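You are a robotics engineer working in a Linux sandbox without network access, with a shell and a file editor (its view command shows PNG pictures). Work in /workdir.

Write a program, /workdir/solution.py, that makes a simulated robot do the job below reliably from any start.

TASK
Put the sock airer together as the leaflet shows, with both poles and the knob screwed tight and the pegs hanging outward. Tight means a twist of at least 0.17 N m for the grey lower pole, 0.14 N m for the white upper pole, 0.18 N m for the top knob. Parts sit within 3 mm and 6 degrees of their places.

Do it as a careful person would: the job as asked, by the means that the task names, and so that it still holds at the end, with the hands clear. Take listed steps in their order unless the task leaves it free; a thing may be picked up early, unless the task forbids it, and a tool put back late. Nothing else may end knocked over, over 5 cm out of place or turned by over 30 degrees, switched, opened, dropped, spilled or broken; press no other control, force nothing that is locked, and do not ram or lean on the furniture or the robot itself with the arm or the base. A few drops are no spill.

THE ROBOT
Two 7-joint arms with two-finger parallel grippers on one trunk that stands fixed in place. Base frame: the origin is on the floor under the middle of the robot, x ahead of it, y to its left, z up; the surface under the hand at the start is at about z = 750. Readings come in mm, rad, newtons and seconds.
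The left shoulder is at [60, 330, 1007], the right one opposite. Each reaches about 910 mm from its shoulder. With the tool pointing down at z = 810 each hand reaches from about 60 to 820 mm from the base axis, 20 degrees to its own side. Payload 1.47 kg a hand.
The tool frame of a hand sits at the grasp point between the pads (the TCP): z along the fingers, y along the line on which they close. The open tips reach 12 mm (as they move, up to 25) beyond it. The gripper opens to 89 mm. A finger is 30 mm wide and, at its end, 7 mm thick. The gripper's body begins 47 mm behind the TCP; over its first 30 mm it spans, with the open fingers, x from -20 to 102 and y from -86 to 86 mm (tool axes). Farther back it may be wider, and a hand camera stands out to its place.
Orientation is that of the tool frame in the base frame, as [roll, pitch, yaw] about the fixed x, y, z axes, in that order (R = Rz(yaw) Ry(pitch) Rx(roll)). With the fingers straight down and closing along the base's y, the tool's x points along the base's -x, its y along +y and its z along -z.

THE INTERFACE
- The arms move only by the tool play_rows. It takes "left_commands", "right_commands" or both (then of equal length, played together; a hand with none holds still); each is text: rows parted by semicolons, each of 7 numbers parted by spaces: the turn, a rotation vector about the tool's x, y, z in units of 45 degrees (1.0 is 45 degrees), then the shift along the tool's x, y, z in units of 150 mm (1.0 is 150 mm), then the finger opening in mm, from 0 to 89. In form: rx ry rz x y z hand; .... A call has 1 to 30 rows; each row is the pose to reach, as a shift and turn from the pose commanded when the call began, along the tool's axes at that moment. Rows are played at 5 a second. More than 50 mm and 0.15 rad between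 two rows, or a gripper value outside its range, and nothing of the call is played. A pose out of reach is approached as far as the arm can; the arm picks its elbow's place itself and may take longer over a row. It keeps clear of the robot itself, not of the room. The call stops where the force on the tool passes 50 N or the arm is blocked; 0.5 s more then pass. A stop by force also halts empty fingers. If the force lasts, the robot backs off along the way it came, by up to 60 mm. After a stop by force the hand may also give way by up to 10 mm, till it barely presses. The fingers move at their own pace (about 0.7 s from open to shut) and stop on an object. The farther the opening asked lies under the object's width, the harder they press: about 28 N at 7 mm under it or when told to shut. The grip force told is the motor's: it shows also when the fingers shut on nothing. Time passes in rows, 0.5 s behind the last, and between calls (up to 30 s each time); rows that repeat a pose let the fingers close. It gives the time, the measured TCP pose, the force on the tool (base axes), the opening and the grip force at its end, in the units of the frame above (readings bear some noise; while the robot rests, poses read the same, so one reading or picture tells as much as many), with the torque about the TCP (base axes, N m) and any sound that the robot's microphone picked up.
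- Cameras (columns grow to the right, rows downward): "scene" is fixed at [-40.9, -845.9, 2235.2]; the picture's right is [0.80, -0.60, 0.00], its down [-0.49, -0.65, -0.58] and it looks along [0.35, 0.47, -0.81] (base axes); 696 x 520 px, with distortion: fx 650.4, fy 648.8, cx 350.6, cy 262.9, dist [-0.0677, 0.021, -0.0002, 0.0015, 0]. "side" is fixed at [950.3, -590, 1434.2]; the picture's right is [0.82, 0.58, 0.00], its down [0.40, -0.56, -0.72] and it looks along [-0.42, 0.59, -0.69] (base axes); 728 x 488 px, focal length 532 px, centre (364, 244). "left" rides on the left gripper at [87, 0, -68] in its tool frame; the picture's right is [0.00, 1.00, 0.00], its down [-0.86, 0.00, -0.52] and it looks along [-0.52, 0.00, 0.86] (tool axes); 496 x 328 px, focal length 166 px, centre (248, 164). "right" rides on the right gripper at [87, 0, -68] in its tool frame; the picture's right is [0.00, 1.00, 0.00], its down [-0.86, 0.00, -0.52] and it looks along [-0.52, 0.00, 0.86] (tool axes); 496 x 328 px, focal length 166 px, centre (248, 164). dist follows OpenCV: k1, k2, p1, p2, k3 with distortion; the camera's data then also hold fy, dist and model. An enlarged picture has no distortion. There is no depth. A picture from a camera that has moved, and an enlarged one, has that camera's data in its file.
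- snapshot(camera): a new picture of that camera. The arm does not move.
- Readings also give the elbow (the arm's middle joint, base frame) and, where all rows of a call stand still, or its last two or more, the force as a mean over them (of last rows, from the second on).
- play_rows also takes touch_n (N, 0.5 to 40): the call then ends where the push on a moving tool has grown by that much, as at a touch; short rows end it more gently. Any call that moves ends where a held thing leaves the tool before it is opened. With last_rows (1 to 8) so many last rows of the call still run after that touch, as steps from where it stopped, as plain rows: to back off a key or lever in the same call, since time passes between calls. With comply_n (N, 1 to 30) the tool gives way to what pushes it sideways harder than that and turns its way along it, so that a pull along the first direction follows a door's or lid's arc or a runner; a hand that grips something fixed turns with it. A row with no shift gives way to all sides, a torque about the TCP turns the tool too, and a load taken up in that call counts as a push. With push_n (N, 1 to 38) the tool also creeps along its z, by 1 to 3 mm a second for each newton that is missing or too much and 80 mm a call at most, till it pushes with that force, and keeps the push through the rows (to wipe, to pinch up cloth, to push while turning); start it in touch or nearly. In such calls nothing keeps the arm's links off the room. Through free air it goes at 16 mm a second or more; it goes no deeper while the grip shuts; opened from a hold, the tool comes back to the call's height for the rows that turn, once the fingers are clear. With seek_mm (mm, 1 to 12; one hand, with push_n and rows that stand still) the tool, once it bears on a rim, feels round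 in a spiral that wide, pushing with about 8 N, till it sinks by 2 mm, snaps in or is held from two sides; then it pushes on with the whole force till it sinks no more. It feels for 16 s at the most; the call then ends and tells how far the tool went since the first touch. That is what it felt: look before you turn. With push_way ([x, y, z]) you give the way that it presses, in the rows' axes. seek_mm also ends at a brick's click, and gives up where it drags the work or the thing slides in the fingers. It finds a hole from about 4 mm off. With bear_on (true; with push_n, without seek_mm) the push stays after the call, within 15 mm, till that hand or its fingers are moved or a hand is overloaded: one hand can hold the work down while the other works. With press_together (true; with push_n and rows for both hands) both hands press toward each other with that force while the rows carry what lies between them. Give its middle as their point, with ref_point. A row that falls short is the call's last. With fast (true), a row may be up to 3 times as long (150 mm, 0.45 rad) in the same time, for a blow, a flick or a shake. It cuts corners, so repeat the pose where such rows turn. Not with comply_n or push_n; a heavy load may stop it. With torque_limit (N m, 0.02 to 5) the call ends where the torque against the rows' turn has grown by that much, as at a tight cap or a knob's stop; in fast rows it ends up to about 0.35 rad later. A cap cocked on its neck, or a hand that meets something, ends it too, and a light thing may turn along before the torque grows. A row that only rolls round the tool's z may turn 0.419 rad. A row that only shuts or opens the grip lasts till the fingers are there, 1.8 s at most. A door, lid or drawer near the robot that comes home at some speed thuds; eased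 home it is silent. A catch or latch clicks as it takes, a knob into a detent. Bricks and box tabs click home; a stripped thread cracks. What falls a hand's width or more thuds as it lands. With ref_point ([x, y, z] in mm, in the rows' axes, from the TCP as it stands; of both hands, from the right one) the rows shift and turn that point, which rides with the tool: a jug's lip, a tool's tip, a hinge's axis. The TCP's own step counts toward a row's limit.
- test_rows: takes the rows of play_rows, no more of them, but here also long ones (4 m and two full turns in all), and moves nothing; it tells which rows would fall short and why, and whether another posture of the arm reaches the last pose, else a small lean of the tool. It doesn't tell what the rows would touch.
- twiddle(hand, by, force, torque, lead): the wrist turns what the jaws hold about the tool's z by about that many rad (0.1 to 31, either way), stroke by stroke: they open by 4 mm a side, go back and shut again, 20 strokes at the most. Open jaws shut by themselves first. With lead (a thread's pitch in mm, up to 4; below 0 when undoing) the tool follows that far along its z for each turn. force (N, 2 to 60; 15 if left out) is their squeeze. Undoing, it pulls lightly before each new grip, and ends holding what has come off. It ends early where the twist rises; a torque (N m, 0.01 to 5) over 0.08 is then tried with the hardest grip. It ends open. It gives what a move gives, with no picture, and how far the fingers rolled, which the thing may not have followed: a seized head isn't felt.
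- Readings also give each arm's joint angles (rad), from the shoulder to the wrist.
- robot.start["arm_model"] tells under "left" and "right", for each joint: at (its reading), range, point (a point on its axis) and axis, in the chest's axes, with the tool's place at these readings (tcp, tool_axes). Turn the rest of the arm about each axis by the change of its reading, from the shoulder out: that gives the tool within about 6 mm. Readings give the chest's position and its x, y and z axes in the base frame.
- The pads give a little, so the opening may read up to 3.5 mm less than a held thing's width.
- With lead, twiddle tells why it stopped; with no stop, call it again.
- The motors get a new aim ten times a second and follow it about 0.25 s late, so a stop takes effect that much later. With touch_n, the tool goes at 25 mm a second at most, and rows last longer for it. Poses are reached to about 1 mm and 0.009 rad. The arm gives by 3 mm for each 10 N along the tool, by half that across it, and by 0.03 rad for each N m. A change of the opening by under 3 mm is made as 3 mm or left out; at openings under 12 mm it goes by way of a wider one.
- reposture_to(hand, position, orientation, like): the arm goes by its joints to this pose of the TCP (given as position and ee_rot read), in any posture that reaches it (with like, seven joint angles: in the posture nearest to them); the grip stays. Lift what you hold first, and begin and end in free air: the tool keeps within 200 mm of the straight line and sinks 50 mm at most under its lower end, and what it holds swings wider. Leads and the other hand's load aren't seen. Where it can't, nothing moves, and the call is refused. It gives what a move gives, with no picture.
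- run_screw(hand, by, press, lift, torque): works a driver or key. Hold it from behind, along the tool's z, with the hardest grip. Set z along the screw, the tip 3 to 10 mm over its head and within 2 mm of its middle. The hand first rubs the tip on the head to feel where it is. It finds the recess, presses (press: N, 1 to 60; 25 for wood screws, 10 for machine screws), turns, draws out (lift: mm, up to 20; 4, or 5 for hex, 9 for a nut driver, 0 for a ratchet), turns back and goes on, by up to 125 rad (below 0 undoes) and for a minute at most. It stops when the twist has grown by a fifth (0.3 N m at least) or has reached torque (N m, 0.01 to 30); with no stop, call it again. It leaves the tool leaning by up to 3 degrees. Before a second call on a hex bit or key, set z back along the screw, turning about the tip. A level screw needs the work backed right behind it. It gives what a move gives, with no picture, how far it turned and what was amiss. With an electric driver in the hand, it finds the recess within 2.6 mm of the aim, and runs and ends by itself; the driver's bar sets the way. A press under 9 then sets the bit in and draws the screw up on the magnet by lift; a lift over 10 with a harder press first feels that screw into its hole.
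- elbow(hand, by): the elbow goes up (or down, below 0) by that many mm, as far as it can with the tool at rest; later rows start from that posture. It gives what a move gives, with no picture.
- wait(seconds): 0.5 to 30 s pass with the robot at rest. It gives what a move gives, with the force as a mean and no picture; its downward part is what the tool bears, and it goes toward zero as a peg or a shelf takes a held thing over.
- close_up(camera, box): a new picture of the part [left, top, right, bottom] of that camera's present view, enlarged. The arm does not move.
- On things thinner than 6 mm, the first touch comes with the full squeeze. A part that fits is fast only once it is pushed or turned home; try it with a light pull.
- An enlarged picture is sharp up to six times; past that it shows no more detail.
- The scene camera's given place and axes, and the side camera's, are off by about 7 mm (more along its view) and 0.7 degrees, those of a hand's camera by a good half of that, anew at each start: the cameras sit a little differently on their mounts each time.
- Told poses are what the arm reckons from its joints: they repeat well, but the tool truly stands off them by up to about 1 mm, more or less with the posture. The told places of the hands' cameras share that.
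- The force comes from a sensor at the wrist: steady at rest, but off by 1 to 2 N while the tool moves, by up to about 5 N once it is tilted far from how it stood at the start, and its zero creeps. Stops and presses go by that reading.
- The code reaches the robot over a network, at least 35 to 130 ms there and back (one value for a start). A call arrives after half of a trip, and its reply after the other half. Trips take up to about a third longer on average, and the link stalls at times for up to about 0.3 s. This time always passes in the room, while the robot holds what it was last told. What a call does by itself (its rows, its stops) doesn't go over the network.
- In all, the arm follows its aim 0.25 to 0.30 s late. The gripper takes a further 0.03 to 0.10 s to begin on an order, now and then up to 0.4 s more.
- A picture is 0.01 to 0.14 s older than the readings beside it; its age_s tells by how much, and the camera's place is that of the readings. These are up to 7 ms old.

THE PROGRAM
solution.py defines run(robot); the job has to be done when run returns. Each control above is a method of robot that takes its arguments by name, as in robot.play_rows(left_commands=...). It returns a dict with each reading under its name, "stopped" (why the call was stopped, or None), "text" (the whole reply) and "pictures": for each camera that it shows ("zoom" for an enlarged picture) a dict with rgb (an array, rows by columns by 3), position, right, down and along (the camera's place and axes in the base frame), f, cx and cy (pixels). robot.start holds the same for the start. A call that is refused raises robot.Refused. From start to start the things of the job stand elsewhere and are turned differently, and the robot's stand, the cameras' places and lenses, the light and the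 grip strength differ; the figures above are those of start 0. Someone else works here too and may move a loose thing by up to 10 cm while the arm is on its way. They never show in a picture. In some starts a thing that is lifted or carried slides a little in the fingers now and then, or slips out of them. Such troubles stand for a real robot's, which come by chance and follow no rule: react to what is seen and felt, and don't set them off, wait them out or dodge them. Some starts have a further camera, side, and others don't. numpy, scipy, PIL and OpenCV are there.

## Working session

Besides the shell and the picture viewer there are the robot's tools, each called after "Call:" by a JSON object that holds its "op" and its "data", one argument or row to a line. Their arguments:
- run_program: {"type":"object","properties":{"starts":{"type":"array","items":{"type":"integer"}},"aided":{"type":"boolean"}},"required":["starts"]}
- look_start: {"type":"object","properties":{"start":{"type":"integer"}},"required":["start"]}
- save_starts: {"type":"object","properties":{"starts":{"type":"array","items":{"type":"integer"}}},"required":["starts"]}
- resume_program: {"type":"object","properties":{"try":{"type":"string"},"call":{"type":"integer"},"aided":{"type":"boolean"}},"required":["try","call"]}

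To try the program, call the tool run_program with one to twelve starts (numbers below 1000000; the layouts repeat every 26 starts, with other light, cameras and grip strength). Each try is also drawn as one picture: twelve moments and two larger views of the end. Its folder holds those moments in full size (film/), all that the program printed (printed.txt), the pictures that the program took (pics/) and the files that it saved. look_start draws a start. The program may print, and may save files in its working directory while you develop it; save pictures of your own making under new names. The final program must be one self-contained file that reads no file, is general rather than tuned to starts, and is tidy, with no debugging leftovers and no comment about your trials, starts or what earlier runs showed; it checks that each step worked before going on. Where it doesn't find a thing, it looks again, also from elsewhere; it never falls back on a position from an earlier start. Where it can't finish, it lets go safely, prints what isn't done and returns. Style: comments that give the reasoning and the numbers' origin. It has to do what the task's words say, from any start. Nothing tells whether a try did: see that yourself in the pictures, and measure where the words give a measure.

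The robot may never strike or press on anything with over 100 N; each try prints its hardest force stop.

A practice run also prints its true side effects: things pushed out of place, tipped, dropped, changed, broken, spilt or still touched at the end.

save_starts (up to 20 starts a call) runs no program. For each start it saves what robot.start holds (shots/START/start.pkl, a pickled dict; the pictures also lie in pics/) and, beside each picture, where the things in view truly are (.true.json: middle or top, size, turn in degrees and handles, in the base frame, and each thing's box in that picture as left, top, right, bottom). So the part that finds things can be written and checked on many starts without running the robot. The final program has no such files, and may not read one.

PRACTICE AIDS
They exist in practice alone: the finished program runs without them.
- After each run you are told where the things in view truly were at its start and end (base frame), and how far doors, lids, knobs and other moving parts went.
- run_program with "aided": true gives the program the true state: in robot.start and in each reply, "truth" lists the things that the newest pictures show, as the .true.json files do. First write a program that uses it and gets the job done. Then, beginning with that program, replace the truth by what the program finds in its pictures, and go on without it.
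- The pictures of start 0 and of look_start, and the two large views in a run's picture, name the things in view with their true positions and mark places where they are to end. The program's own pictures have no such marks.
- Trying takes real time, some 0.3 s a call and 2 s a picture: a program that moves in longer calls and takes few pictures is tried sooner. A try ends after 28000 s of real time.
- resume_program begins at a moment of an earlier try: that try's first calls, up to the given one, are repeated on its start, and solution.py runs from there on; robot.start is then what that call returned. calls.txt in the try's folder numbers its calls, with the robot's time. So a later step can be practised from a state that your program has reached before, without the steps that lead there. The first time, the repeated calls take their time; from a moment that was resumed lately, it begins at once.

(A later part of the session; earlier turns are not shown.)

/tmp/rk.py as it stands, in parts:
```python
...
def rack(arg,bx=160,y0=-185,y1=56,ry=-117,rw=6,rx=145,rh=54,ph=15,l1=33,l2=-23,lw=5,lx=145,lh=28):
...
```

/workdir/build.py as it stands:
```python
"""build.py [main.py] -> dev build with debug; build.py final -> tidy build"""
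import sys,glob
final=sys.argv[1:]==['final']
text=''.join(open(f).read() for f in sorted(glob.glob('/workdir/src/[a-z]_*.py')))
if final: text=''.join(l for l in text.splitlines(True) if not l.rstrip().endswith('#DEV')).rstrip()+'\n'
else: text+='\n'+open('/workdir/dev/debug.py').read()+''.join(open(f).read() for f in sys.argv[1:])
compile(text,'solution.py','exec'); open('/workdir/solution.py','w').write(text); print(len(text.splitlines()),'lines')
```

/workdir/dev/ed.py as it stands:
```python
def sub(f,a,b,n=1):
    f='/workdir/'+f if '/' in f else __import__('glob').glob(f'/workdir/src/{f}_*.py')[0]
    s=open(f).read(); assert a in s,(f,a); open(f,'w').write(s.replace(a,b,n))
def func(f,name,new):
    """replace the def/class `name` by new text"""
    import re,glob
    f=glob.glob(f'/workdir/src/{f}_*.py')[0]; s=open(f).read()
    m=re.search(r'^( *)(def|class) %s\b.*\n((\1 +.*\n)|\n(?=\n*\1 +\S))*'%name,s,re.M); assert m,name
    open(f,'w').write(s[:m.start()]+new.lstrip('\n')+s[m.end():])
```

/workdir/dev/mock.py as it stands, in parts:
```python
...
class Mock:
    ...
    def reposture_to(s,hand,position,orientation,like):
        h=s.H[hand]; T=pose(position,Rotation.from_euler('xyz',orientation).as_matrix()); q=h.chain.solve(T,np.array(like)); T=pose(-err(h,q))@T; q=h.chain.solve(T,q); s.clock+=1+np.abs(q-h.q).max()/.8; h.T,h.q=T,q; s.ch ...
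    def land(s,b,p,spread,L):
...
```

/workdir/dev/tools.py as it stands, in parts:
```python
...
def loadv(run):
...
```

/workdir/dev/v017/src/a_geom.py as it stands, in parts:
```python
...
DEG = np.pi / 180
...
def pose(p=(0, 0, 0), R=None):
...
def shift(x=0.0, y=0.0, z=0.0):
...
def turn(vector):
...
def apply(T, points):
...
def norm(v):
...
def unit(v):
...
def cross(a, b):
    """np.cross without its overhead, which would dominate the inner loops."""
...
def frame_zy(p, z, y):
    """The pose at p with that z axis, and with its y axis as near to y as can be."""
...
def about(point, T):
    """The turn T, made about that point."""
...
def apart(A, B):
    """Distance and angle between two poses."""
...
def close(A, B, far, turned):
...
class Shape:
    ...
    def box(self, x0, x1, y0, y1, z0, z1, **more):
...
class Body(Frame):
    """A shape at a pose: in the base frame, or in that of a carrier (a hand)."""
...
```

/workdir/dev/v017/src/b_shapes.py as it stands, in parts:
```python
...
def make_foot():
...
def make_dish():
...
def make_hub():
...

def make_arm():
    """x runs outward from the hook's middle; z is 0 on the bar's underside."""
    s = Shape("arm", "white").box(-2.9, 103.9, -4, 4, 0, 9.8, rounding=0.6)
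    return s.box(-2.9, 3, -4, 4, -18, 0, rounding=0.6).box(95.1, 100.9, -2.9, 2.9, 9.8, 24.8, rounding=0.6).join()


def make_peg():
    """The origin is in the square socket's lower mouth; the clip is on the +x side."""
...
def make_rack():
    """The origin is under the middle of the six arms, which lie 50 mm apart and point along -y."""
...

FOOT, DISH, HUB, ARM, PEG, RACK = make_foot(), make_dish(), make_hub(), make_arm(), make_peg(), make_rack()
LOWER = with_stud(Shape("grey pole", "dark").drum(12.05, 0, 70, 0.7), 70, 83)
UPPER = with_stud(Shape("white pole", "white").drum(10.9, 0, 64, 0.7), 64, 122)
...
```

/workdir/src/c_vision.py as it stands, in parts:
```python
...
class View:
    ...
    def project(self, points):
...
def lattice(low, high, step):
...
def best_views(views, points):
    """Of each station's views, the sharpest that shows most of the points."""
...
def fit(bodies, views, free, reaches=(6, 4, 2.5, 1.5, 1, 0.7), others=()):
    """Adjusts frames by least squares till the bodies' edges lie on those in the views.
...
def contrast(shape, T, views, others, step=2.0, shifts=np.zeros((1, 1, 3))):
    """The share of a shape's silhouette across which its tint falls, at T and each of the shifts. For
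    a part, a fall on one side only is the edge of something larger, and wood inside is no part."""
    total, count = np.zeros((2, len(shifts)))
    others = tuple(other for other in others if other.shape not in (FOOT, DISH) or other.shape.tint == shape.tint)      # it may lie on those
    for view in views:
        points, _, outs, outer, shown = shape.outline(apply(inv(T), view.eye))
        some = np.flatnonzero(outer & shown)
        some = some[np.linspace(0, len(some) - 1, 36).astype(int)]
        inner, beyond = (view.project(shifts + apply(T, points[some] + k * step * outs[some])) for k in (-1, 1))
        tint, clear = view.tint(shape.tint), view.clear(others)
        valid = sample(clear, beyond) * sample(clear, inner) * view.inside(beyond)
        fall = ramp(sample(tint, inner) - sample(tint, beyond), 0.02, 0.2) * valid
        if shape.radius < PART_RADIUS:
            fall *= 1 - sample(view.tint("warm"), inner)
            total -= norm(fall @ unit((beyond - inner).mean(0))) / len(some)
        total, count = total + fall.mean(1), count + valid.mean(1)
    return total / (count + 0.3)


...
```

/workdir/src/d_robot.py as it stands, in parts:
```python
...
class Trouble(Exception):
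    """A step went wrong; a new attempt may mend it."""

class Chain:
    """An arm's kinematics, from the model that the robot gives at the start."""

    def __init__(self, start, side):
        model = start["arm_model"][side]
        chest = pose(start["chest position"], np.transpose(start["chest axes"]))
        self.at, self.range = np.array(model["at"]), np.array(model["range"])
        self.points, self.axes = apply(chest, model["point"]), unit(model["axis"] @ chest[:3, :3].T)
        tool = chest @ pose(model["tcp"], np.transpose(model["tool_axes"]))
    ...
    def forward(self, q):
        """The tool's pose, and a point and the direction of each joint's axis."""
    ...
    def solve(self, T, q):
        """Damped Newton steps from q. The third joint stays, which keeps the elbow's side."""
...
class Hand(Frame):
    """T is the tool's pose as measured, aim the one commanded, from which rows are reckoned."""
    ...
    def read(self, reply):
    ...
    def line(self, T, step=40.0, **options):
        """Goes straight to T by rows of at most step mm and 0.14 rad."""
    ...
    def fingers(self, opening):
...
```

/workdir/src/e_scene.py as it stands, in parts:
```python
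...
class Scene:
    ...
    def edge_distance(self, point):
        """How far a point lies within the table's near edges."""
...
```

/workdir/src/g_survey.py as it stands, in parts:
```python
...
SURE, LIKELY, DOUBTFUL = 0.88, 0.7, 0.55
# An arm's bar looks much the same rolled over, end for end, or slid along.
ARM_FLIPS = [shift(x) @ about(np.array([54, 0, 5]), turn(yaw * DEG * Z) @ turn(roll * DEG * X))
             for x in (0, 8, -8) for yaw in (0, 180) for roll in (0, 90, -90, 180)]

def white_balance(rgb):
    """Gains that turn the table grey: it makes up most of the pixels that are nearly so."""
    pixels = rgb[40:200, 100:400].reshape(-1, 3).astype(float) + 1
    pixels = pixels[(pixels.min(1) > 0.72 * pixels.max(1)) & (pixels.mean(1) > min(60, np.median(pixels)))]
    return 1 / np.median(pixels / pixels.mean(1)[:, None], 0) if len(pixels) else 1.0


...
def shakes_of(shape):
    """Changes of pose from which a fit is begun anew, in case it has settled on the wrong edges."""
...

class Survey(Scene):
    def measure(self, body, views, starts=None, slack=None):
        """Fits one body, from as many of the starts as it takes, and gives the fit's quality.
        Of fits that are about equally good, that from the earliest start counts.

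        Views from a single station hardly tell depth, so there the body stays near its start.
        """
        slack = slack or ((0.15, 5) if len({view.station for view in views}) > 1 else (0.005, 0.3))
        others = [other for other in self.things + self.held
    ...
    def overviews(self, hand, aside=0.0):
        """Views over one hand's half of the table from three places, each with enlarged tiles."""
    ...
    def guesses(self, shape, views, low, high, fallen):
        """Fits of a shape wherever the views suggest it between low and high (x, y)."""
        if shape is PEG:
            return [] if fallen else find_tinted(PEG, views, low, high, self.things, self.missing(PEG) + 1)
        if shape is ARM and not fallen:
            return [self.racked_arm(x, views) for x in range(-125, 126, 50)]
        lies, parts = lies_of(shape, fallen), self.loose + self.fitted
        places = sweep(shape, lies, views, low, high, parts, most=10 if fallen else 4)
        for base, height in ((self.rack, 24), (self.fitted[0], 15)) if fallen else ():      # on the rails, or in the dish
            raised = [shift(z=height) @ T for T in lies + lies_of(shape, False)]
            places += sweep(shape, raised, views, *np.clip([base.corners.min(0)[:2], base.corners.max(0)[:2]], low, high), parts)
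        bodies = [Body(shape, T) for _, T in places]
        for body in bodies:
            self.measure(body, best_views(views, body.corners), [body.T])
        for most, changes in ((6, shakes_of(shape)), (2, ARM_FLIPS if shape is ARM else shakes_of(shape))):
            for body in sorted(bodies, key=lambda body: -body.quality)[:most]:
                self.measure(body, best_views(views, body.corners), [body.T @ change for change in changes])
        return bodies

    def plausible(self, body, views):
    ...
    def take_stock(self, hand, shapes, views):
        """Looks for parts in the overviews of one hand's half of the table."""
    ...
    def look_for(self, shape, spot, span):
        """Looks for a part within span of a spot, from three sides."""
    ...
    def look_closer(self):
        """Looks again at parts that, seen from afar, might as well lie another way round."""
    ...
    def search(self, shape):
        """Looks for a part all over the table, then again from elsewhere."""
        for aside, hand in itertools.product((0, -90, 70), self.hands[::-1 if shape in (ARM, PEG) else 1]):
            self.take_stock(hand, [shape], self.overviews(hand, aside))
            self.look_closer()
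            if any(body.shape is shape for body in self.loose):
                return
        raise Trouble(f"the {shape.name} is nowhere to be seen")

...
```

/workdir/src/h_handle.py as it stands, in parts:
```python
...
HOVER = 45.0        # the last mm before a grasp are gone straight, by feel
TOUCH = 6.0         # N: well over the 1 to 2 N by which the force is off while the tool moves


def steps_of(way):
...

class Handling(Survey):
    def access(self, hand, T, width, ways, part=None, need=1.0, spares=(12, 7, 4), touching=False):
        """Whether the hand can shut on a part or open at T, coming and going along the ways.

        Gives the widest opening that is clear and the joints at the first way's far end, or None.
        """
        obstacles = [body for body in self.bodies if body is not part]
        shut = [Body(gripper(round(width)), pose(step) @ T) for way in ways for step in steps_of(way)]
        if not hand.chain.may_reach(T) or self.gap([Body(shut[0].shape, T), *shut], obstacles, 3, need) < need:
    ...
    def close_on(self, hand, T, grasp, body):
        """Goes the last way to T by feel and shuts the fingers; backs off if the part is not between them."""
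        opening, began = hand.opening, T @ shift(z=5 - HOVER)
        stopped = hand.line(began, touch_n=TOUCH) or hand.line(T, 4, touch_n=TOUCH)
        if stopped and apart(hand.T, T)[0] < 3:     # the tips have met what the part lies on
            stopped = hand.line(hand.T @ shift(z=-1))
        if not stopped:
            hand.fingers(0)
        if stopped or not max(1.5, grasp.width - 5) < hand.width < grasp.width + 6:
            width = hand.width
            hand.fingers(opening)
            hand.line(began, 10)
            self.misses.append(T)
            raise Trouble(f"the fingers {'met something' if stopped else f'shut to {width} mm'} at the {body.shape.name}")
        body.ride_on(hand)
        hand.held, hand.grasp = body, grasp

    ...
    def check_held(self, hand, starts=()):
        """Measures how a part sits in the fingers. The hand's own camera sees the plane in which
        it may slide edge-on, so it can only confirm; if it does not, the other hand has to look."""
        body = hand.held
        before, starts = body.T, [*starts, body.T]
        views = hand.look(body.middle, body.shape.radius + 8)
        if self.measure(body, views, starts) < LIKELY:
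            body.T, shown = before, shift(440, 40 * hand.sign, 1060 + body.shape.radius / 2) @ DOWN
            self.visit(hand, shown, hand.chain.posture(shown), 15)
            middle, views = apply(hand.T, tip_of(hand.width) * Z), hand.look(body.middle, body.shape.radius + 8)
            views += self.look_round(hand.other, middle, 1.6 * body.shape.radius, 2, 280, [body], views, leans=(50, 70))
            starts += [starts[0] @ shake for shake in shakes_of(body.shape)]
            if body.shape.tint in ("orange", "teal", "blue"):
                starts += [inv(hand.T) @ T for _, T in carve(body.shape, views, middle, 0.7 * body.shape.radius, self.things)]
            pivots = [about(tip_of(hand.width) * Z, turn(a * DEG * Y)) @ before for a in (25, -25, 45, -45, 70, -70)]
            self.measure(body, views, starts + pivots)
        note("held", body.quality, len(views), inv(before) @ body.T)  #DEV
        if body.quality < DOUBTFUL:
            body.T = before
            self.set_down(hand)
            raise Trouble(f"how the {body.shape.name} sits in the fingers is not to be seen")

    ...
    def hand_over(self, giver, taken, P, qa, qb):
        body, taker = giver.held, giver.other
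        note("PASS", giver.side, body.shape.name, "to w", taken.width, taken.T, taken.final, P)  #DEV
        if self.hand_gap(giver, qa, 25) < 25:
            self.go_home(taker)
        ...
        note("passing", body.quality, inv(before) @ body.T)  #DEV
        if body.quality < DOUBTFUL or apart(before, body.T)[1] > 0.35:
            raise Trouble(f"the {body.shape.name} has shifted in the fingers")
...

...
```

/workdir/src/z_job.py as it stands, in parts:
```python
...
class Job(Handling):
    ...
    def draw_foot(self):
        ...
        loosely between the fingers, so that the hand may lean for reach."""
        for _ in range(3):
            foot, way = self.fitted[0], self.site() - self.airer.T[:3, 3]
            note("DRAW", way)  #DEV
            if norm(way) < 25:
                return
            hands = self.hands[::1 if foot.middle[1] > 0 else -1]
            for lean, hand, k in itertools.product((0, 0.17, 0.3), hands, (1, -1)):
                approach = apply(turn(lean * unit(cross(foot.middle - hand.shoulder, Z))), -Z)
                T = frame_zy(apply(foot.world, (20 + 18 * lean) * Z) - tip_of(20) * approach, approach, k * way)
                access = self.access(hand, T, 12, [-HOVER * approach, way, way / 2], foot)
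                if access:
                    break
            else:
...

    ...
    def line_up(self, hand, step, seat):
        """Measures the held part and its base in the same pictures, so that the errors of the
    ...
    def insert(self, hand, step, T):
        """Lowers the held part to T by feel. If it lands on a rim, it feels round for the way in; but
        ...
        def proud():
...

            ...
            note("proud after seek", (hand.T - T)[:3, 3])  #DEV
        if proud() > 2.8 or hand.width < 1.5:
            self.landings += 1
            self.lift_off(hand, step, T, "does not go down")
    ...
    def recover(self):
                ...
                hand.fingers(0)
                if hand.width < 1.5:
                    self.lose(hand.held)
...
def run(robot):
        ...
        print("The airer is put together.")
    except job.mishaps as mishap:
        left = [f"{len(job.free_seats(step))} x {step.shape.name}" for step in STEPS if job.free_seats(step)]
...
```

View /workdir/pics/a.png

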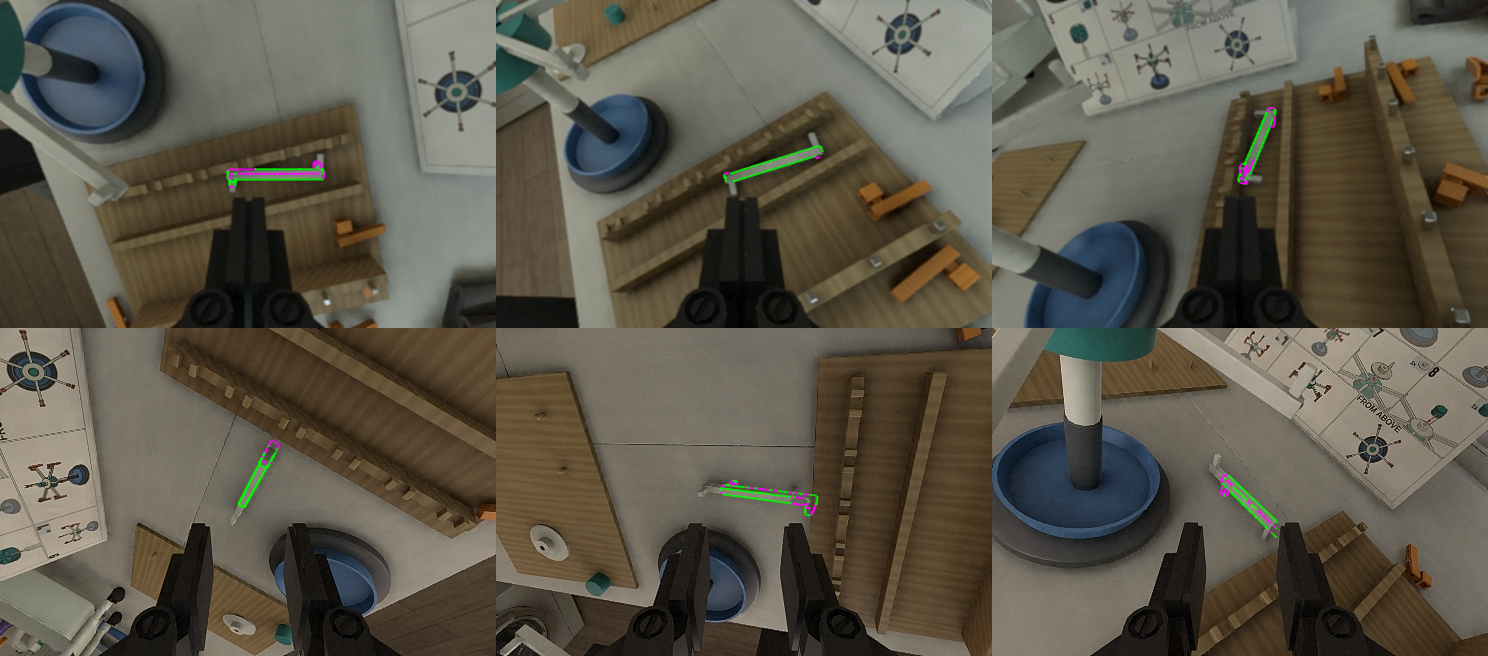

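```bash
cd /workdir; cat > /tmp/e20.py <<'EOF'
exec(open('/workdir/dev/ed.py').read())
s=open('/workdir/src/g_survey.py').read()
i=s.index("# An arm's bar looks much"); j=s.index('\n\ndef white_balance')
open('/workdir/src/g_survey.py','w').write(s[:i]+s[j:])
sub('g','''        for most, changes in ((6, shakes_of(shape)), (2, ARM_FLIPS if shape is ARM else shakes_of(shape))):
            for body in sorted(bodies, key=lambda body: -body.quality)[:most]:
                self.measure(body, best_views(views, body.corners), [body.T @ change for change in changes])
        return bodies
''','''        bodies = sorted(bodies, key=lambda body: -body.quality)[:6]
        for body in bodies:
            near = best_views(views, body.corners)
            self.measure(body, near)
            if shape is ARM:
                self.measure(body, near, [arm_by_its_ends(body.T, near, parts)])
        return bodies
''')
sub('g','''class Survey(Scene):''','''def arm_by_its_ends(T, views, others):
    """An arm's bar fits much as well rolled over, end for end or slid along. Gives that of these
    poses in which its hook and its post stand out most."""
    middle, along, across = np.array([50.5, 0, 4.9]), T[:3, 0], unit(cross(Z, T[:3, 0]))
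    slides = np.outer(np.arange(-30, 31, 1.5), along)
    turns = [frame_zy(apply(T, middle), cross(along, across), across) @ turn(yaw * DEG * Z) @ turn(roll * DEG * X) @ pose(-middle)
             for yaw in (0, 180) for roll in range(0, 360, 30)]
    scores = np.array([contrast(ARM_ENDS, turned, views, others, 2, slides[:, None]) for turned in turns])
    i, j = np.unravel_index(scores.argmax(), scores.shape)
    return pose(slides[j]) @ turns[i]


class Survey(Scene):''')
sub('b','''def make_arm():
    """x runs outward from the hook's middle; z is 0 on the bar's underside."""
    s = Shape("arm", "white").box(-2.9, 103.9, -4, 4, 0, 9.8, rounding=0.6)
    return''','''def with_arm_ends(s):
    """Adds an arm's hook and post. x runs outward from the hook's middle; z is 0 on the bar's underside."""
    return''')
sub('b','''FOOT, DISH, HUB, ARM, PEG, RACK = make_foot(), make_dish(), make_hub(), make_arm(), make_peg(), make_rack()
''','''FOOT, DISH, HUB, PEG, RACK = make_foot(), make_dish(), make_hub(), make_peg(), make_rack()
ARM = with_arm_ends(Shape("arm", "white").box(-2.9, 103.9, -4, 4, 0, 9.8, rounding=0.6))
ARM_ENDS = with_arm_ends(Shape("arm's ends", "white"))
''')
EOF
python /tmp/e20.py; sed -i 's/^CASES=.*/CASES=[("016_start21",p,ARM) for p in (137,149,206,209)]+[("016_start18",p,ARM) for p in (135,147,156,162,171)]+[("016_start23",p,ARM) for p in (139,142,163)]/; s/b.middle.round(),.tilt%d.%/b.middle.round(),b.T[:3,0].round(1),b.T[:3,2].round(1),"tilt%d"%/' dev/fallen.py
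timeout 570 python dev/fallen.py 0 > /tmp/d1.txt 2>&1 & timeout 570 python dev/fallen.py 1 > /tmp/d2.txt 2>&1; wait; cat /tmp/d1.txt /tmp/d2.txt | sort | sed -E 's/ +/ /g' | cut -c1-150; ls runs/016_start18 | head -30 | tr '\n' ' '
```

```text
18 135 arm [654. -26. 754.] [-0.9 -0.5 0. ] [-0.5 0.9 -0. ] tilt90 q0.79 1| q0.79 1| q0.79 1| 33s
18 147 arm [654. -26. 753.] [-0.9 -0.5 0. ] [-0.5 0.9 0.1] tilt85 q0.78 1| q0.78 1| q0.78 1| 32s
18 156 arm [654. -26. 754.] [-0.9 -0.5 -0. ] [-0.5 0.9 0.1] tilt84 q0.80 1| q0.80 1| q0.80 1| 35s
18 162 arm [654. -26. 754.] [-0.9 -0.5 -0. ] [-0.5 0.9 0. ] tilt87 q0.75 1| q0.75 1| q0.75 1| 33s
18 171 arm [654. -25. 753.] [-0.9 -0.5 0. ] [-0.5 0.9 0.1] tilt83 q0.76 1| q0.76 1| q0.76 1| 35s
21 137 arm [654. 17. 763.] [-0. 1. -0.2] [-0. 0.2 1. ] tilt10 q0.89 1| q0.89 1| q0.89 1| 34s
21 149 arm [653. 13. 764.] [ 0. -1. 0.2] [0. 0.2 1. ] tilt9 q0.73 0| q0.72 0| q0.59 0| 37s
21 206 arm [644. 16. 754.] [ 0.1 1. -0. ] [-1. 0.1 0. ] tilt88 q0.79 1| q0.79 1| q0.79 1| 35s
21 209 arm [643. 16. 754.] [ 0.1 1. -0. ] [-1. 0.1 0. ] tilt87 q0.81 1| q0.81 1| q0.81 1| 37s
23 139 arm [ 681. -109. 764.] [-1. 0.2 -0. ] [-0.2 -1. 0. ] tilt88 q0.69 1| q0.69 1| q0.68 1| 42s
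23 142 arm [ 681. -109. 764.] [-1. 0.2 -0. ] [-0.2 -1. -0. ] tilt90 q0.72 1| q0.72 1| q0.72 1| 37s
23 163 arm [ 545. -120. 762.] [-1. 0.2 0. ] [-0.2 -1. -0.1] tilt93 q0.77 1| q0.77 1| q0.77 1| 41s
calls.txt film film.png log.txt pics printed.txt solution.py state_arm1.pkl state_arm2.pkl state_arm3.pkl state_arm4.pkl state_arm5.pkl state_arm6.pkl state_dish1.pkl state_grey1.pkl state_hub1.pkl state_survey.pkl state_whit1.pkl views.pkl 
```

```bash
cd /workdir; cat > /tmp/f3.py <<'EOF'
exec(open('/workdir/dev/tools.py').read())
note=lambda *a:None
FLIP=about(np.array([49.8,0,4.9]),turn(np.pi*Y)); rows=[]
for run,ps,m,x,z in (('016_start18',(135,147,156,162,171),(654,-26,754),(-.87,-.5,0),(-.5,.87,0)),('016_start23',(139,142),(681,-109,763),(-.97,.24,0),(-.24,-.97,0)),('016_start21',(206,209),(644,16,754),(.1,1,0),(-1,.1,0))):
  V=loadv(run)
  for p in ps:
    views=[V[i]() for i in range(p-3,p)]; S=Survey.__new__(Survey); S.hands=[]; S.fixtures=views[0].state[:5]; S.loose=S.fitted=[]
    x,z=unit(x),unit(z); b=Body(ARM,frame_zy(m,z,cross(z,x))@pose(-ARM.middle)); o=[]
    for T in (b.T,b.T@FLIP):
        c=Body(ARM,T); S.measure(c,views,[T]); e=Body(ARM_ENDS,c.T); fit([e],views,{},(1,.7)); o.append('q%.2f e%.2f c%.2f'%(c.quality,e.quality,contrast(ARM_ENDS,c.T,views,(),1.5)[0]))
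    print(run,p,*o,[round(v.f) for v in views])
  S.measure(b,views,[b.T]); r=[]
  for v in views:
    u=v.project(b.middle[None])[0]; r.append(cv2.resize(cv2.getRectSubPix(v.rgb,(130,100),tuple(map(float,u))),None,fx=3.3,fy=3.3,interpolation=cv2.INTER_CUBIC))
  rows.append(np.hstack(r))
cv2.imwrite('/workdir/pics/a.png',np.clip(np.vstack(rows)[...,::-1]*1.4,0,255))
EOF
python /tmp/f3.py
```

```text
016_start18 135 q0.78 e0.65 c0.50 q0.69 e0.56 c0.54 [207, 278, 278]
016_start18 147 q0.78 e0.61 c0.46 q0.69 e0.54 c0.35 [279, 278, 279]
016_start18 156 q0.80 e0.69 c0.50 q0.67 e0.44 c0.30 [279, 278, 279]
016_start18 162 q0.75 e0.67 c0.42 q0.63 e0.48 c0.31 [278, 278, 279]
016_start18 171 q0.77 e0.65 c0.44 q0.69 e0.55 c0.31 [279, 279, 279]
016_start23 139 q0.69 e0.65 c0.65 q0.61 e0.56 c0.58 [281, 278, 278]
016_start23 142 q0.72 e0.68 c0.65 q0.64 e0.55 c0.51 [283, 276, 277]
016_start21 206 q0.79 e0.72 c0.43 q0.68 e0.55 c0.25 [276, 284, 284]
016_start21 209 q0.81 e0.70 c0.51 q0.68 e0.49 c0.39 [284, 285, 285][ WARN:0@2.116] global loadsave.cpp:1063 imwrite_ Unsupported depth image for selected encoder is fallbacked to CV_8U.
```

View /workdir/pics/a.png

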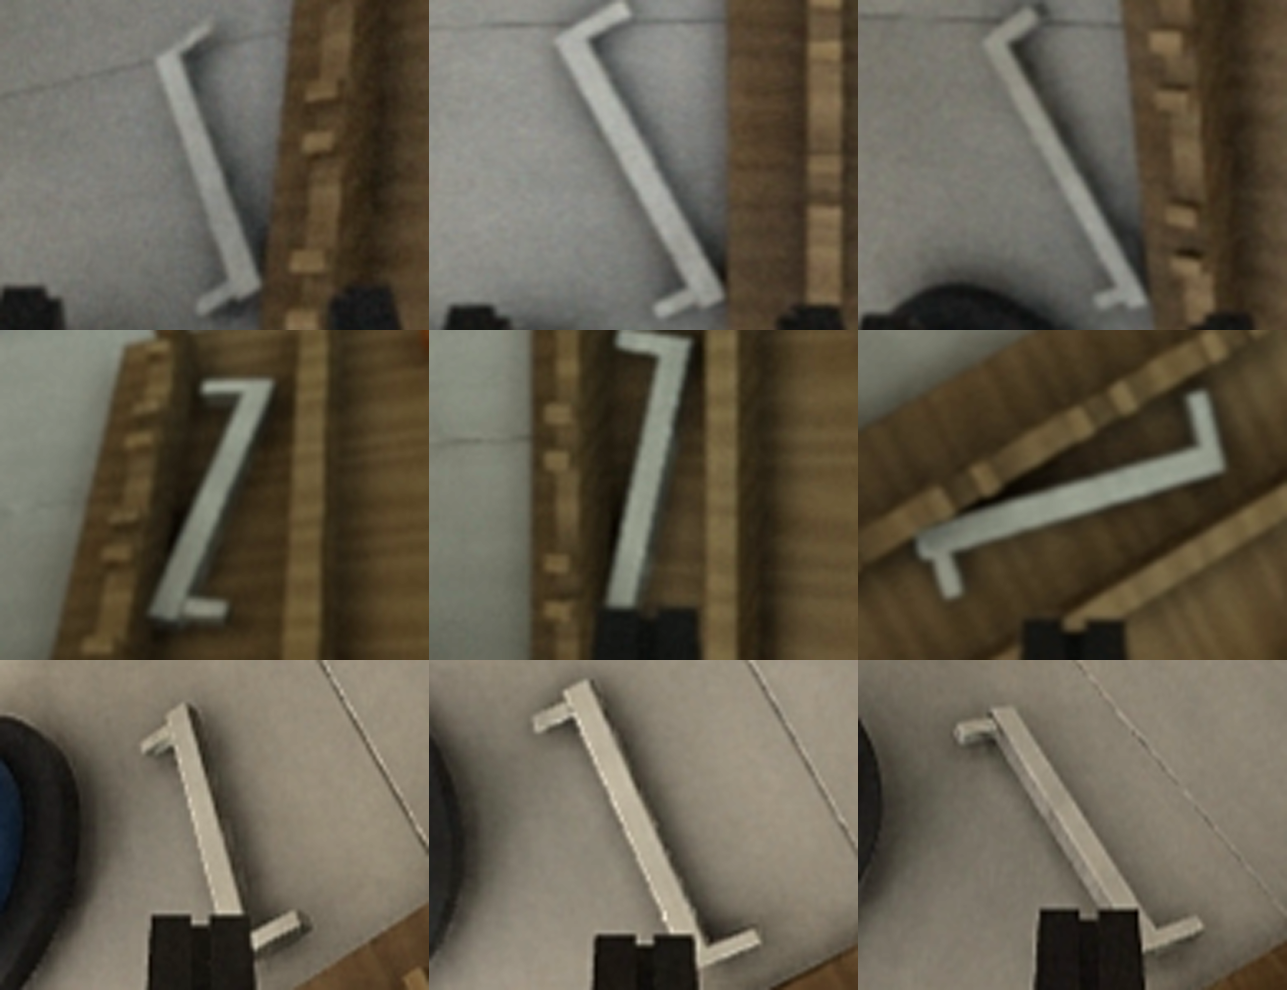

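```bash
cd /workdir; cat > /tmp/e21.py <<'EOF'
exec(open('/workdir/dev/ed.py').read())
sub('g','''Gives that of these
    poses in which its hook and its post stand out most."""''','''Of these poses, gives that
    in which its hook and its post stand out most, and its twin with the two exchanged."""''')
sub('g','''    return pose(slides[j]) @ turns[i]''','''    return [pose(slides[j]) @ turns[i] @ about(middle, turn(over * Y)) for over in (0, np.pi)]''')
sub('g','[arm_by_its_ends(body.T, near, parts)]','arm_by_its_ends(body.T, near, parts)')
sub('g','[50.5, 0, 4.9]','[50, 0, 4.9]')
EOF
python /tmp/e21.py; python build.py dev/resume.py; ./fuzz 1 1 3 7 9 13 16 21 > /tmp/fz.txt; cat /tmp/fz.txt
```

```text
2297 lines
Still running in the background as job /tmp/bash_jobs.1000/09902f0414a5 (pid 11832).
```

```bash
for n in 3 7 9 13 16 21; do echo "== $n"; (grep "CHAOS drop\|HIT" /tmp/m$n.txt | sed -E 's/^CHAOS drop |^MOCK HIT /[/' ; grep -h "TROUBLE\|DRAG\|SET DOWN" /tmp/mock_$n/log.txt | grep -v "left the tool") | sed -E 's/ +/ /g; s/^\[//' | sort -n | cut -c1-110 | head -16;  tail -2 /tmp/m$n.txt | cut -c1-100; done
```

```text
== 3
181 dish [698. 256. 767.] 1.0
520 arm [ 559. -309. 782.] 0.0
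699 926 239 p161] TROUBLE there is no getting at the lock disc
755 995 246 p172] TROUBLE the knob is not where it was
775 knob [526. 166. 768.] 1.0
1017 peg [417. 47. 756.] 0.1
1043 peg [ 495. -166. 756.] 0.1
1177 1547 307 p255] DRAG right <peg [ 483.9 -175.8 757.2] tilt86.0 yaw-16.2 q0.92> [20.82 11.94 -0. ] T([ 462.
1185 1562 308 p255] TROUBLE there is no getting at the peg
The airer is put together.
mock 3 done: clock 1691 calls 1273 cpu 315
== 7
197 dish [510. 50. 787.] 1.0
282 339 77 p82] SET DOWN left grey pole T([515.05 379.1 829.16] [-179.9 0. -0.1])
                                                                                                    
TypeError: unsupported operand type(s) for -: 'NoneType' and 'float'
== 9
303 white pole [524. -94. 761.] 0.0
363 480 93 p90] SET DOWN right white pole T([ 605.27 -152.9 785.92] [ 127.3 -127.3 0. ])
368 492 93 p90] TROUBLE how the white pole sits in the fingers is not to be seen
           ~~~~^^^^^^^^^^^^^^^^^^^^^^^^^^^^^^^^^^^^^^^^^^^^^^^
IndexError: index 0 is out of bounds for axis 0 with size 0
== 13
464 arm [470. -81. 754.] 0.0
491 667 103 p111] TROUBLE the arm is not where it was
794 1054 627 p199] TROUBLE the arm is not where it was
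CHAOS move 787 arm [491. -80. 782.]
CHAOS move 820 arm [ 455. -130.  782.]
== 16
377 511 65 p93] TROUBLE the arm is not where it was
448 right arm -2.8
449 right arm -5.6
450 right arm -3.6
486 646 114 p118] TROUBLE the arm is not where it was
MOCK HIT 449 right arm -5.6
MOCK HIT 450 right arm -3.6
== 21
191 dish [610. 224. 767.] 1.0
CHAOS drop 191 dish [610. 224. 767.] 1.0
```

```bash
cd /workdir; grep -A1 "File" /tmp/m7.txt | tail -12 | cut -c1-170; grep -A1 "File" /tmp/m9.txt | tail -12 | cut -c1-170; W=200 N=12 ./rng 9 303 363; grep CHAOS /tmp/m13.txt /tmp/m16.txt | cut -c1-80;  W=200 N=14 ./rng 13 464 620; W=200 N=8 ./rng 16 440 500
```

```text
    if free and self.follow(hand, self.route(hand, T, q)):
--
  File "/workdir/solution.py", line 1093, in follow
    if np.abs(joints - hand.q).max() > 0.02 and (stopped := hand.swing_to(joints)):
--
  File "/workdir/solution.py", line 932, in swing_to
    stopped = self.call("reposture_to", T, hand=self.side, position=T[:3, 3].tolist(), like=joints.tolist(),
--
  File "/workdir/solution.py", line 884, in call
    reply = getattr(self.robot, control)(**arguments)
  File "/workdir/dev/mock.py", line 100, in reposture_to
    h=s.H[hand]; T=pose(position,Rotation.from_euler('xyz',orientation).as_matrix()); q=h.chain.solve(T,np.array(like)); T=pose(-err(h,q))@T; q=h.chain.solve(T,q); s.cloc
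  File "/workdir/solution.py", line 1482, in look_for
    self.find(shape, views, spot[:2] - span, spot[:2] + span)
--
  File "/workdir/solution.py", line 1464, in find
    fallen = self.guesses(shape, views, low, high, True)
  File "/workdir/solution.py", line 1436, in guesses
    places += sweep(shape, raised, views, *np.clip([base.corners.min(0)[:2], base.corners.max(0)[:2]], low, high), parts)
--
  File "/workdir/solution.py", line 664, in sweep
    score = contrast(shape, T, sharpest, others, step, grid)
  File "/workdir/solution.py", line 643, in contrast
    some = some[np.linspace(0, len(some) - 1, 36).astype(int)]
303 p79 TROUBLE the left hand was stopped on its way: the held thing left the tool
304 p79 LOST <white pole [456.5 -157.8 932.8] tilt0.0 yaw-40.0 q0.92>
319 p82 found <white pole [498.9 -37.6 760.5] tilt89.5 yaw24.0 q0.77>
337 p85 found <white pole [525.1 -97.2 760.6] tilt89.6 yaw-155.8 q0.82>
337 p85 PICK right <white pole [525.1 -97.2 760.6] tilt89.6 yaw-155.8 q0.82> w 22 cost 1.63 False T([515.35 -66.61 781.6] [-94.4 -145.9 12.4]) 36
345 p86 hover 0.59 [-0.2 0.81 -0.17]
363 p90 held 0.43 3 T([-0.02 0.4 -0.19] [0.5 0.3 -0.])
363 p90 SET DOWN right white pole T([605.27 -152.9 785.92] [127.3 -127.3 0.])
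/tmp/m13.txt:CHAOS slide 420 arm
/tmp/m13.txt:CHAOS slide 463 arm
/tmp/m13.txt:CHAOS drop 464 arm [470. -81. 754.] 0.0
/tmp/m13.txt:CHAOS move 483 arm [509. -99. 782.]
/tmp/m13.txt:CHAOS move 752 arm [449. -59. 782.]
/tmp/m13.txt:CHAOS move 787 arm [491. -80. 782.]
/tmp/m13.txt:CHAOS move 820 arm [ 455. -130.  782.]
/tmp/m16.txt:CHAOS slide 196 dish
/tmp/m16.txt:CHAOS slide 239 grey pole
/tmp/m16.txt:CHAOS move 245 arm [ 475. -379.  800.]
/tmp/m16.txt:CHAOS slide 290 white pole
/tmp/m16.txt:CHAOS move 379 arm [ 450. -366.  772.]
/tmp/m16.txt:CHAOS move 394 arm [ 628. -260.  799.]
464 p104 TROUBLE the right hand was stopped on its way: the held thing left the tool
465 p104 LOST <arm [490.6 -21.6 980.3] tilt0.0 yaw-139.9 q0.94>
476 p107 found <arm [425.5 -57.3 754.2] tilt90.7 yaw-24.0 q0.80>
485 p110 found <arm [425.8 -56.7 755.4] tilt97.8 yaw-24.2 q0.64>
485 p110 PICK right <arm [425.8 -56.7 755.4] tilt97.8 yaw-24.2 q0.64> w 9.80 cost 2.50 False T([445.66 -85.3 783.93] [-145.2 23.1 -64.5]) 18
491 p111 hover 0.18 [-0.72 -1.33 -0.]
491 p111 LOST <arm [425.4 -57.8 755.4] tilt97.8 yaw-24.8 q0.18>
491 p111 TROUBLE the arm is not where it was
501 p114 found <arm [464.6 -75.4 782.2] tilt90.0 yaw-24.0 q0.87>
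511 p117 PICK right <arm [650.3 -169.8 777.9] tilt0.3 yaw-89.9 q0.87> w 8 cost 0 True T([650.38 -211.86 799.62] [-127. -127.2 -0.1]) 32
520 p118 hover 0.94 [-0.33 0.25 0.1]
527 p119 held 0.94 1 T([-0.15 0.05 -0.04] [0.1 -0.1 -0.])
527 p119 FIT right arm [-11. -19.05 175.] T([458.41 -48.77 946.18] [-169. -61.7 -0.])
539 p122 airer True T([506.83 -7.59 749.35] [-0. -0. -20.]) 1 [0.0, 0.0, 0.0, 0.78, 0.97, 0.96, 0.95]
440 p108 airer True T([509.14 -130.59 749.99] [0. -0. -2.5]) 1 [0.0, 0.73, 0.0, 0.74, 0.97]
440 p108 INSPECT <arm [520.8 -112.3 925.8] tilt0.2 yaw57.3 q0.98> 2 T([-0.19 0.28 0.42] [-0. 0. -0.2]) z 175.8
440 p108 === SAVED arm5
440 p108 PICK right <arm [601.2 -271.4 777.9] tilt0.2 yaw-89.9 q0.95> w 8 cost 0 True T([601.28 -313.42 799.64] [-127. -127.2 0.]) 32
446 p109 hover 0.95 [0.38 0.06 0.27]
453 p110 held 0.94 1 T([0.03 -0.02 0.09] [0. -0.1 0.])
453 p110 FIT right arm [11. -19.05 175.] T([538.64 -187.47 946.65] [-93.4 -153.7 -0.1])
467 p113 airer True T([509.66 -130.97 749.78] [0. -0. -2.7]) 1 [0.0, 0.64, 0.7, 0.76, 0.98, 0.9]
```

```bash
cd /workdir; kill -- -$(cat /tmp/bash_jobs.1000/09902f0414a5/pid); pkill -f dev/mock.py; cat > /tmp/e22.py <<'EOF'
exec(open('/workdir/dev/ed.py').read())
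sub('c','''        some = np.flatnonzero(outer & shown)
''','''        if not len(some := np.flatnonzero(outer & shown)):
            continue
''')
sub('d','''class Chain:''','''class Impasse(Exception):
    """A step cannot be done, and further attempts are of no use."""


class Chain:''')
sub('g','raise Trouble(f"the {shape.name} is nowhere','raise Impasse(f"the {shape.name} is nowhere')
sub('g','''        """Looks for a part all over the table, then again from elsewhere."""
        for aside, hand in itertools.product((0, -90, 70), self.hands[::-1 if shape in (ARM, PEG) else 1]):
            self.take_stock(hand, [shape], self.overviews(hand, aside))
''','''        """Looks for a part all over the table, then again from elsewhere, and at last close up, patch by patch."""
        hands = self.hands[::-1 if shape in (ARM, PEG) else 1]
        patches = lattice(self.rack.T[:2, 3] - (90, 140), self.board.T[:2, 3] + (190, 90), 160).reshape(-1, 2)[::-hands[0].sign]
        for aside, hand in [*itertools.product((0, -90, 70), hands), *((patch, None) for patch in patches)]:
            if hand:
                self.take_stock(hand, [shape], self.overviews(hand, aside))
            else:
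                self.look_for(shape, aside, 95)
''')
sub('z','    except job.mishaps as mishap:','    except (Impasse, *job.mishaps) as mishap:')
sub('z','''        for _ in range(3):
            if hand.line(shift(z=step.depth + 9) @ T, 5, touch_n=TOUCH):
                hand.line(shift(z=8) @ hand.T)
            guess, T = T, self.line_up(hand, step, seat)
            if close(guess, T, 6, 0.1):
                break
        self.insert(hand, step, T)
''','''        try:
            for _ in range(3):
                if hand.line(shift(z=step.depth + 9) @ T, 5, touch_n=TOUCH):
                    hand.line(shift(z=8) @ hand.T)
                guess, T = T, self.line_up(hand, step, seat)
                if close(guess, T, 6, 0.1):
                    break
            self.insert(hand, step, T)
        except Trouble:
            if hand.width > EMPTY:      # else the part has slipped out, and may have fallen into its seat
                raise
''')
sub('z','hand.width < 1.5:\n            self.landings','hand.width < EMPTY:\n            self.landings')
sub('z','if hand.width < 1.5:','if hand.width < EMPTY:')
sub('h','max(1.5, grasp','max(EMPTY, grasp')
sub('h','''while the tool moves
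''','''while the tool moves
EMPTY = 1.5         # mm: fingers that shut farther hold nothing, not even the dish's wall
''')
sub('h','''class Handling(Survey):''','''def confirmed(body, expected):
    """Whether a fit can be believed. A poor one can, if it has ended where the part was expected."""
    return body.quality > (0.4 if close(expected, body.T, 2, 0.04) else DOUBTFUL)


class Handling(Survey):''')
sub('h','''        if body.quality < DOUBTFUL:
            body.T = before''','''        if not confirmed(body, before):
            body.T = before''')
sub('h','if body.quality < DOUBTFUL or apart(before, body.T)[1] > 0.35:','if not confirmed(body, before) or apart(before, body.T)[1] > 0.35:')
s=open('/workdir/dev/mock.py').read()
s=s.replace("q=h.chain.solve(T,q); s.clock+=1+","q=h.chain.solve(T,q); q=np.array(like) if q is None else q; s.clock+=1+")
open('/workdir/dev/mock.py','w').write(s)
EOF
python /tmp/e22.py; cat dev/resume.py | cut -c1-220; for r in 016_start18 016_start23 017_start25; do grep -B2 "left the tool" runs/$r/log.txt | grep "   \. " | sed -E 's/ +/ /g' | cut -c1-70; echo; done; W=200 N=8 ./rng 017_start45 376 400;  W=200 N=6 ./rng 017_start137 1039 1060; W=200 N=6 ./rng 017_start138 967 990
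```

```text
_assemble=Job.assemble
def _resume(self):
    robot=self.left.robot
    if robot.start['clock']<5: return _assemble(self)
    path=restore(self,robot)
    if 'survey' in path: self.persist(self.draw_foot)
    self.build()
Job.assemble=_resume
_TRUTH={}
class _Proxy:
    def __init__(s,r): s._r=r
    def __getattr__(s,k):
        f=getattr(s._r,k)
        if k not in('snapshot','close_up'): return f
        def g(**kw):
            r=f(**kw); _TRUTH['now']=r.get('truth') or []; return r
        return g
_note=note
def note(*a):
    if a[0] in ('INSPECT','found','PICK') and _TRUTH.get('now'):
        b=[x for x in a if isinstance(x,Body)][0]; T=[t for t in _TRUTH['now'] if b.shape.name in t['name']]
        if T: t=min(T,key=lambda t:norm(t['centre']-b.middle)); a=(*a,'| true',(t['centre']-b.middle).round(1),t['yaw'],t['tilt'])
    _note(*a)
_run=run
def run(robot):
    try: _run(_Proxy(robot))
    except BaseException:
        import traceback; note('CRASH',traceback.format_exc()); raise
    finally: note('END')
[179 243 48 p54] . l play {'touch_n': 6.0} [752.3 322.5 789. ] e [ 0.1
[180 245 48 p54] . l play [751.6 321.8 789.1] e [-0.6 0. 0. ] F [-0.1 
[181 247 48 p54] . l play {'touch_n': 12} [752.5 322.2 803.9] e [0. 0.
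[607 994 72 p132] . r repo [670.8 -62.9 897.7] e [0. 0. 0.] F [ 0.5 -2

[606 985 65 p136] . l repo [ 350.4 439.6 1080. ] e [ 0.4 -0.4 0. ] F [
[607 987 65 p136] . r repo [ 693. -135.3 954.7] e [ 0. -0.2 0.3] F [ 0
[608 989 65 p136] . r repo [654.7 -89.3 984.2] e [0. 0. 0.] F [ 1.6 -0

[803 1482 114 p166] . r repo [ 483.8 -335.3 864. ] e [0. 0. 0.] F [ 0.

376 p87 hover 0.36 [0.97 -0.65 -0.07]
376 p87 LOST <hub [436.9 212.3 758.] tilt0.1 yaw12.2 q0.36>
376 p87 TROUBLE the hub is not where it was
383 p90 found <hub [529.6 209.4 758.] tilt0.1 yaw10.0 q0.96>
383 p90 PICK left <hub [529.6 209.4 758.] tilt0.1 yaw10.0 q0.96> w 80 cost 0 True T([529.63 209.39 783.57] [179.3 -15.6 -0.1]) 89
388 p91 hover 0.94 [-0.01 0.17 0.2]
395 p92 held 0.97 1 T([-0.23 0.17 0.13] [-0.1 -0. 0.])
395 p92 FIT left hub [0. 0. 155.] T([463.72 -143.41 930.71] [156.4 -88.9 0.1])
1039 p211 hover 0.50 [-3.06 1.51 0.02]
1039 p211 LOST <peg [757.1 -290.7 766.1] tilt85.3 yaw148.0 q0.50>
1039 p211 TROUBLE the peg is not where it was
1049 p214 found <peg [755.9 -294.1 765.7] tilt85.5 yaw146.1 q0.76>
1049 p214 PICK right <peg [755.9 -294.1 765.7] tilt85.5 yaw146.1 q0.76> w 9.90 cost 0.57 False T([721.7 -314.07 784.56] [-157.6 -84.1 -7.]) 34
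1055 p215 hover 0.85 [-0.01 0.12 -0.05]
967 p200 hover 0.49 [0.97 -1.34 -0.04]
967 p200 LOST <peg [437.8 -359.9 760.4] tilt60.8 yaw76.8 q0.49>
967 p200 TROUBLE the peg is not where it was
974 p203 found <peg [440.9 -357.3 756.] tilt66.3 yaw100.5 q0.86>
974 p203 PICK right <peg [440.9 -357.3 756.] tilt66.3 yaw100.5 q0.86> w 9.90 cost 1.08 True T([433.15 -317.5 784.19] [138.3 -113.6 1.2]) 34
979 p204 hover 0.96 [-0.19 -0.08 0.15]
```

```bash
cd /workdir; cat > /tmp/e23.py <<'EOF'
exec(open('/workdir/dev/ed.py').read())
func('g','search','''    def search(self, shape):
        """Looks for a part all over the table, then again from elsewhere, and at last close up, patch by patch."""
        def found():
            self.look_closer()
            return any(body.shape is shape for body in self.loose)

        order = -1 if shape in (ARM, PEG) else 1        # those come from the right
        for aside, hand in itertools.product((0, -90), self.hands[::order]):
            self.take_stock(hand, [shape], self.overviews(hand, aside))
            if found():
                return
        patches = lattice(self.rack.T[:2, 3] - (90, 140), self.board.T[:2, 3] + (190, 90), 160).reshape(-1, 2)
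        for patch in sorted(patches, key=lambda patch: -order * patch[1]):
            self.look_for(shape, patch, 95)
            if found():
                return
        raise Impasse(f"the {shape.name} is nowhere to be seen")
''')
EOF
python /tmp/e23.py; cat > dev/chaos.py <<'EOF'
# practice only: lets go of parts on their way, to exercise the recovery
import time as _time
_T0=_time.time(); _CR=np.random.default_rng(); _DUE={}
_pick=Job.pick
def _cpick(self,hand,body,*a):
    _pick(self,hand,body,*a)
    key=(body.shape.name,len(self.fitted))
    if key not in _DUE: _DUE[key]=0; _DUE[body]=_CR.random()<{ARM:.25,PEG:.15}.get(body.shape,.17)
Job.pick=_cpick
_swing=Hand.swing_to
def _cswing(self,q):
    if _time.time()-_T0>6600 and not _DUE.get('over'): _DUE['over']=1; raise Impasse('practice time is up')
    b=self.held
    if b and _DUE.get(b) and apart(self.T,self.chain.forward(q)[0])[0]>100:
        for _ in range(9):
            mid=self.q+(q-self.q)*_CR.uniform(.1,.8); p=apply(self.chain.forward(mid)[0]@b.T,b.shape.middle)
            if norm((p-_SCENE.airer.T[:3,3])[:2])>125 and _SCENE.edge_distance(p)>70:
                _DUE[b]=False; _swing(self,mid); note('CHAOS drop',b); self.fingers(min(89,self.width+14)); self.fingers(0)
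                return 'the held thing left the tool'
    return _swing(self,q)
Hand.swing_to=_cswing
EOF
cat build.py | head -20; cat dev/resume.py dev/chaos.py > /tmp/rc.py; python build.py /tmp/rc.py; (timeout 560 python -u dev/mock.py 25 > /tmp/m25.txt 2>&1; tail -3 /tmp/m25.txt | cut -c1-200; grep -h "CHAOS\|TROUBLE" /tmp/mock_25/log.txt | cut -c1-140 | head)
```

```text
"""build.py [main.py] -> dev build with debug; build.py final -> tidy build"""
import sys,glob
final=sys.argv[1:]==['final']
text=''.join(open(f).read() for f in sorted(glob.glob('/workdir/src/[a-z]_*.py')))
if final: text=''.join(l for l in text.splitlines(True) if not l.rstrip().endswith('#DEV')).rstrip()+'\n'
else: text+='\n'+open('/workdir/dev/debug.py').read()+''.join(open(f).read() for f in sys.argv[1:])
compile(text,'solution.py','exec'); open('/workdir/solution.py','w').write(text); print(len(text.splitlines()),'lines')
2342 lines
The airer is put together.
mock 25 done: clock 1542 calls 1161 cpu 173
[303 401 101 p78] CHAOS drop <white pole [630.3 184.1 832.7] tilt0.0 yaw-13.4 q0.81>
[305 402 101 p78] TROUBLE the left hand was stopped on its way: the held thing left the tool
[471 633 112 p107] CHAOS drop <arm [553.4 -69.  867.7] tilt0.0 yaw-90.2 q0.94>
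[473 635 112 p107] TROUBLE the right hand was stopped on its way: the held thing left the tool
[647 862 128 p144] CHAOS drop <arm [ 599.7    3.  1040.8] tilt0.1 yaw-83.3 q0.88>
[649 863 128 p144] TROUBLE the right hand was stopped on its way: the held thing left the tool
[698 923 132 p154] CHAOS drop <lock disc [557.  209.3 932.5] tilt0.2 yaw-18.5 q0.80>
[700 924 132 p154] TROUBLE the left hand was stopped on its way: the held thing left the tool
```

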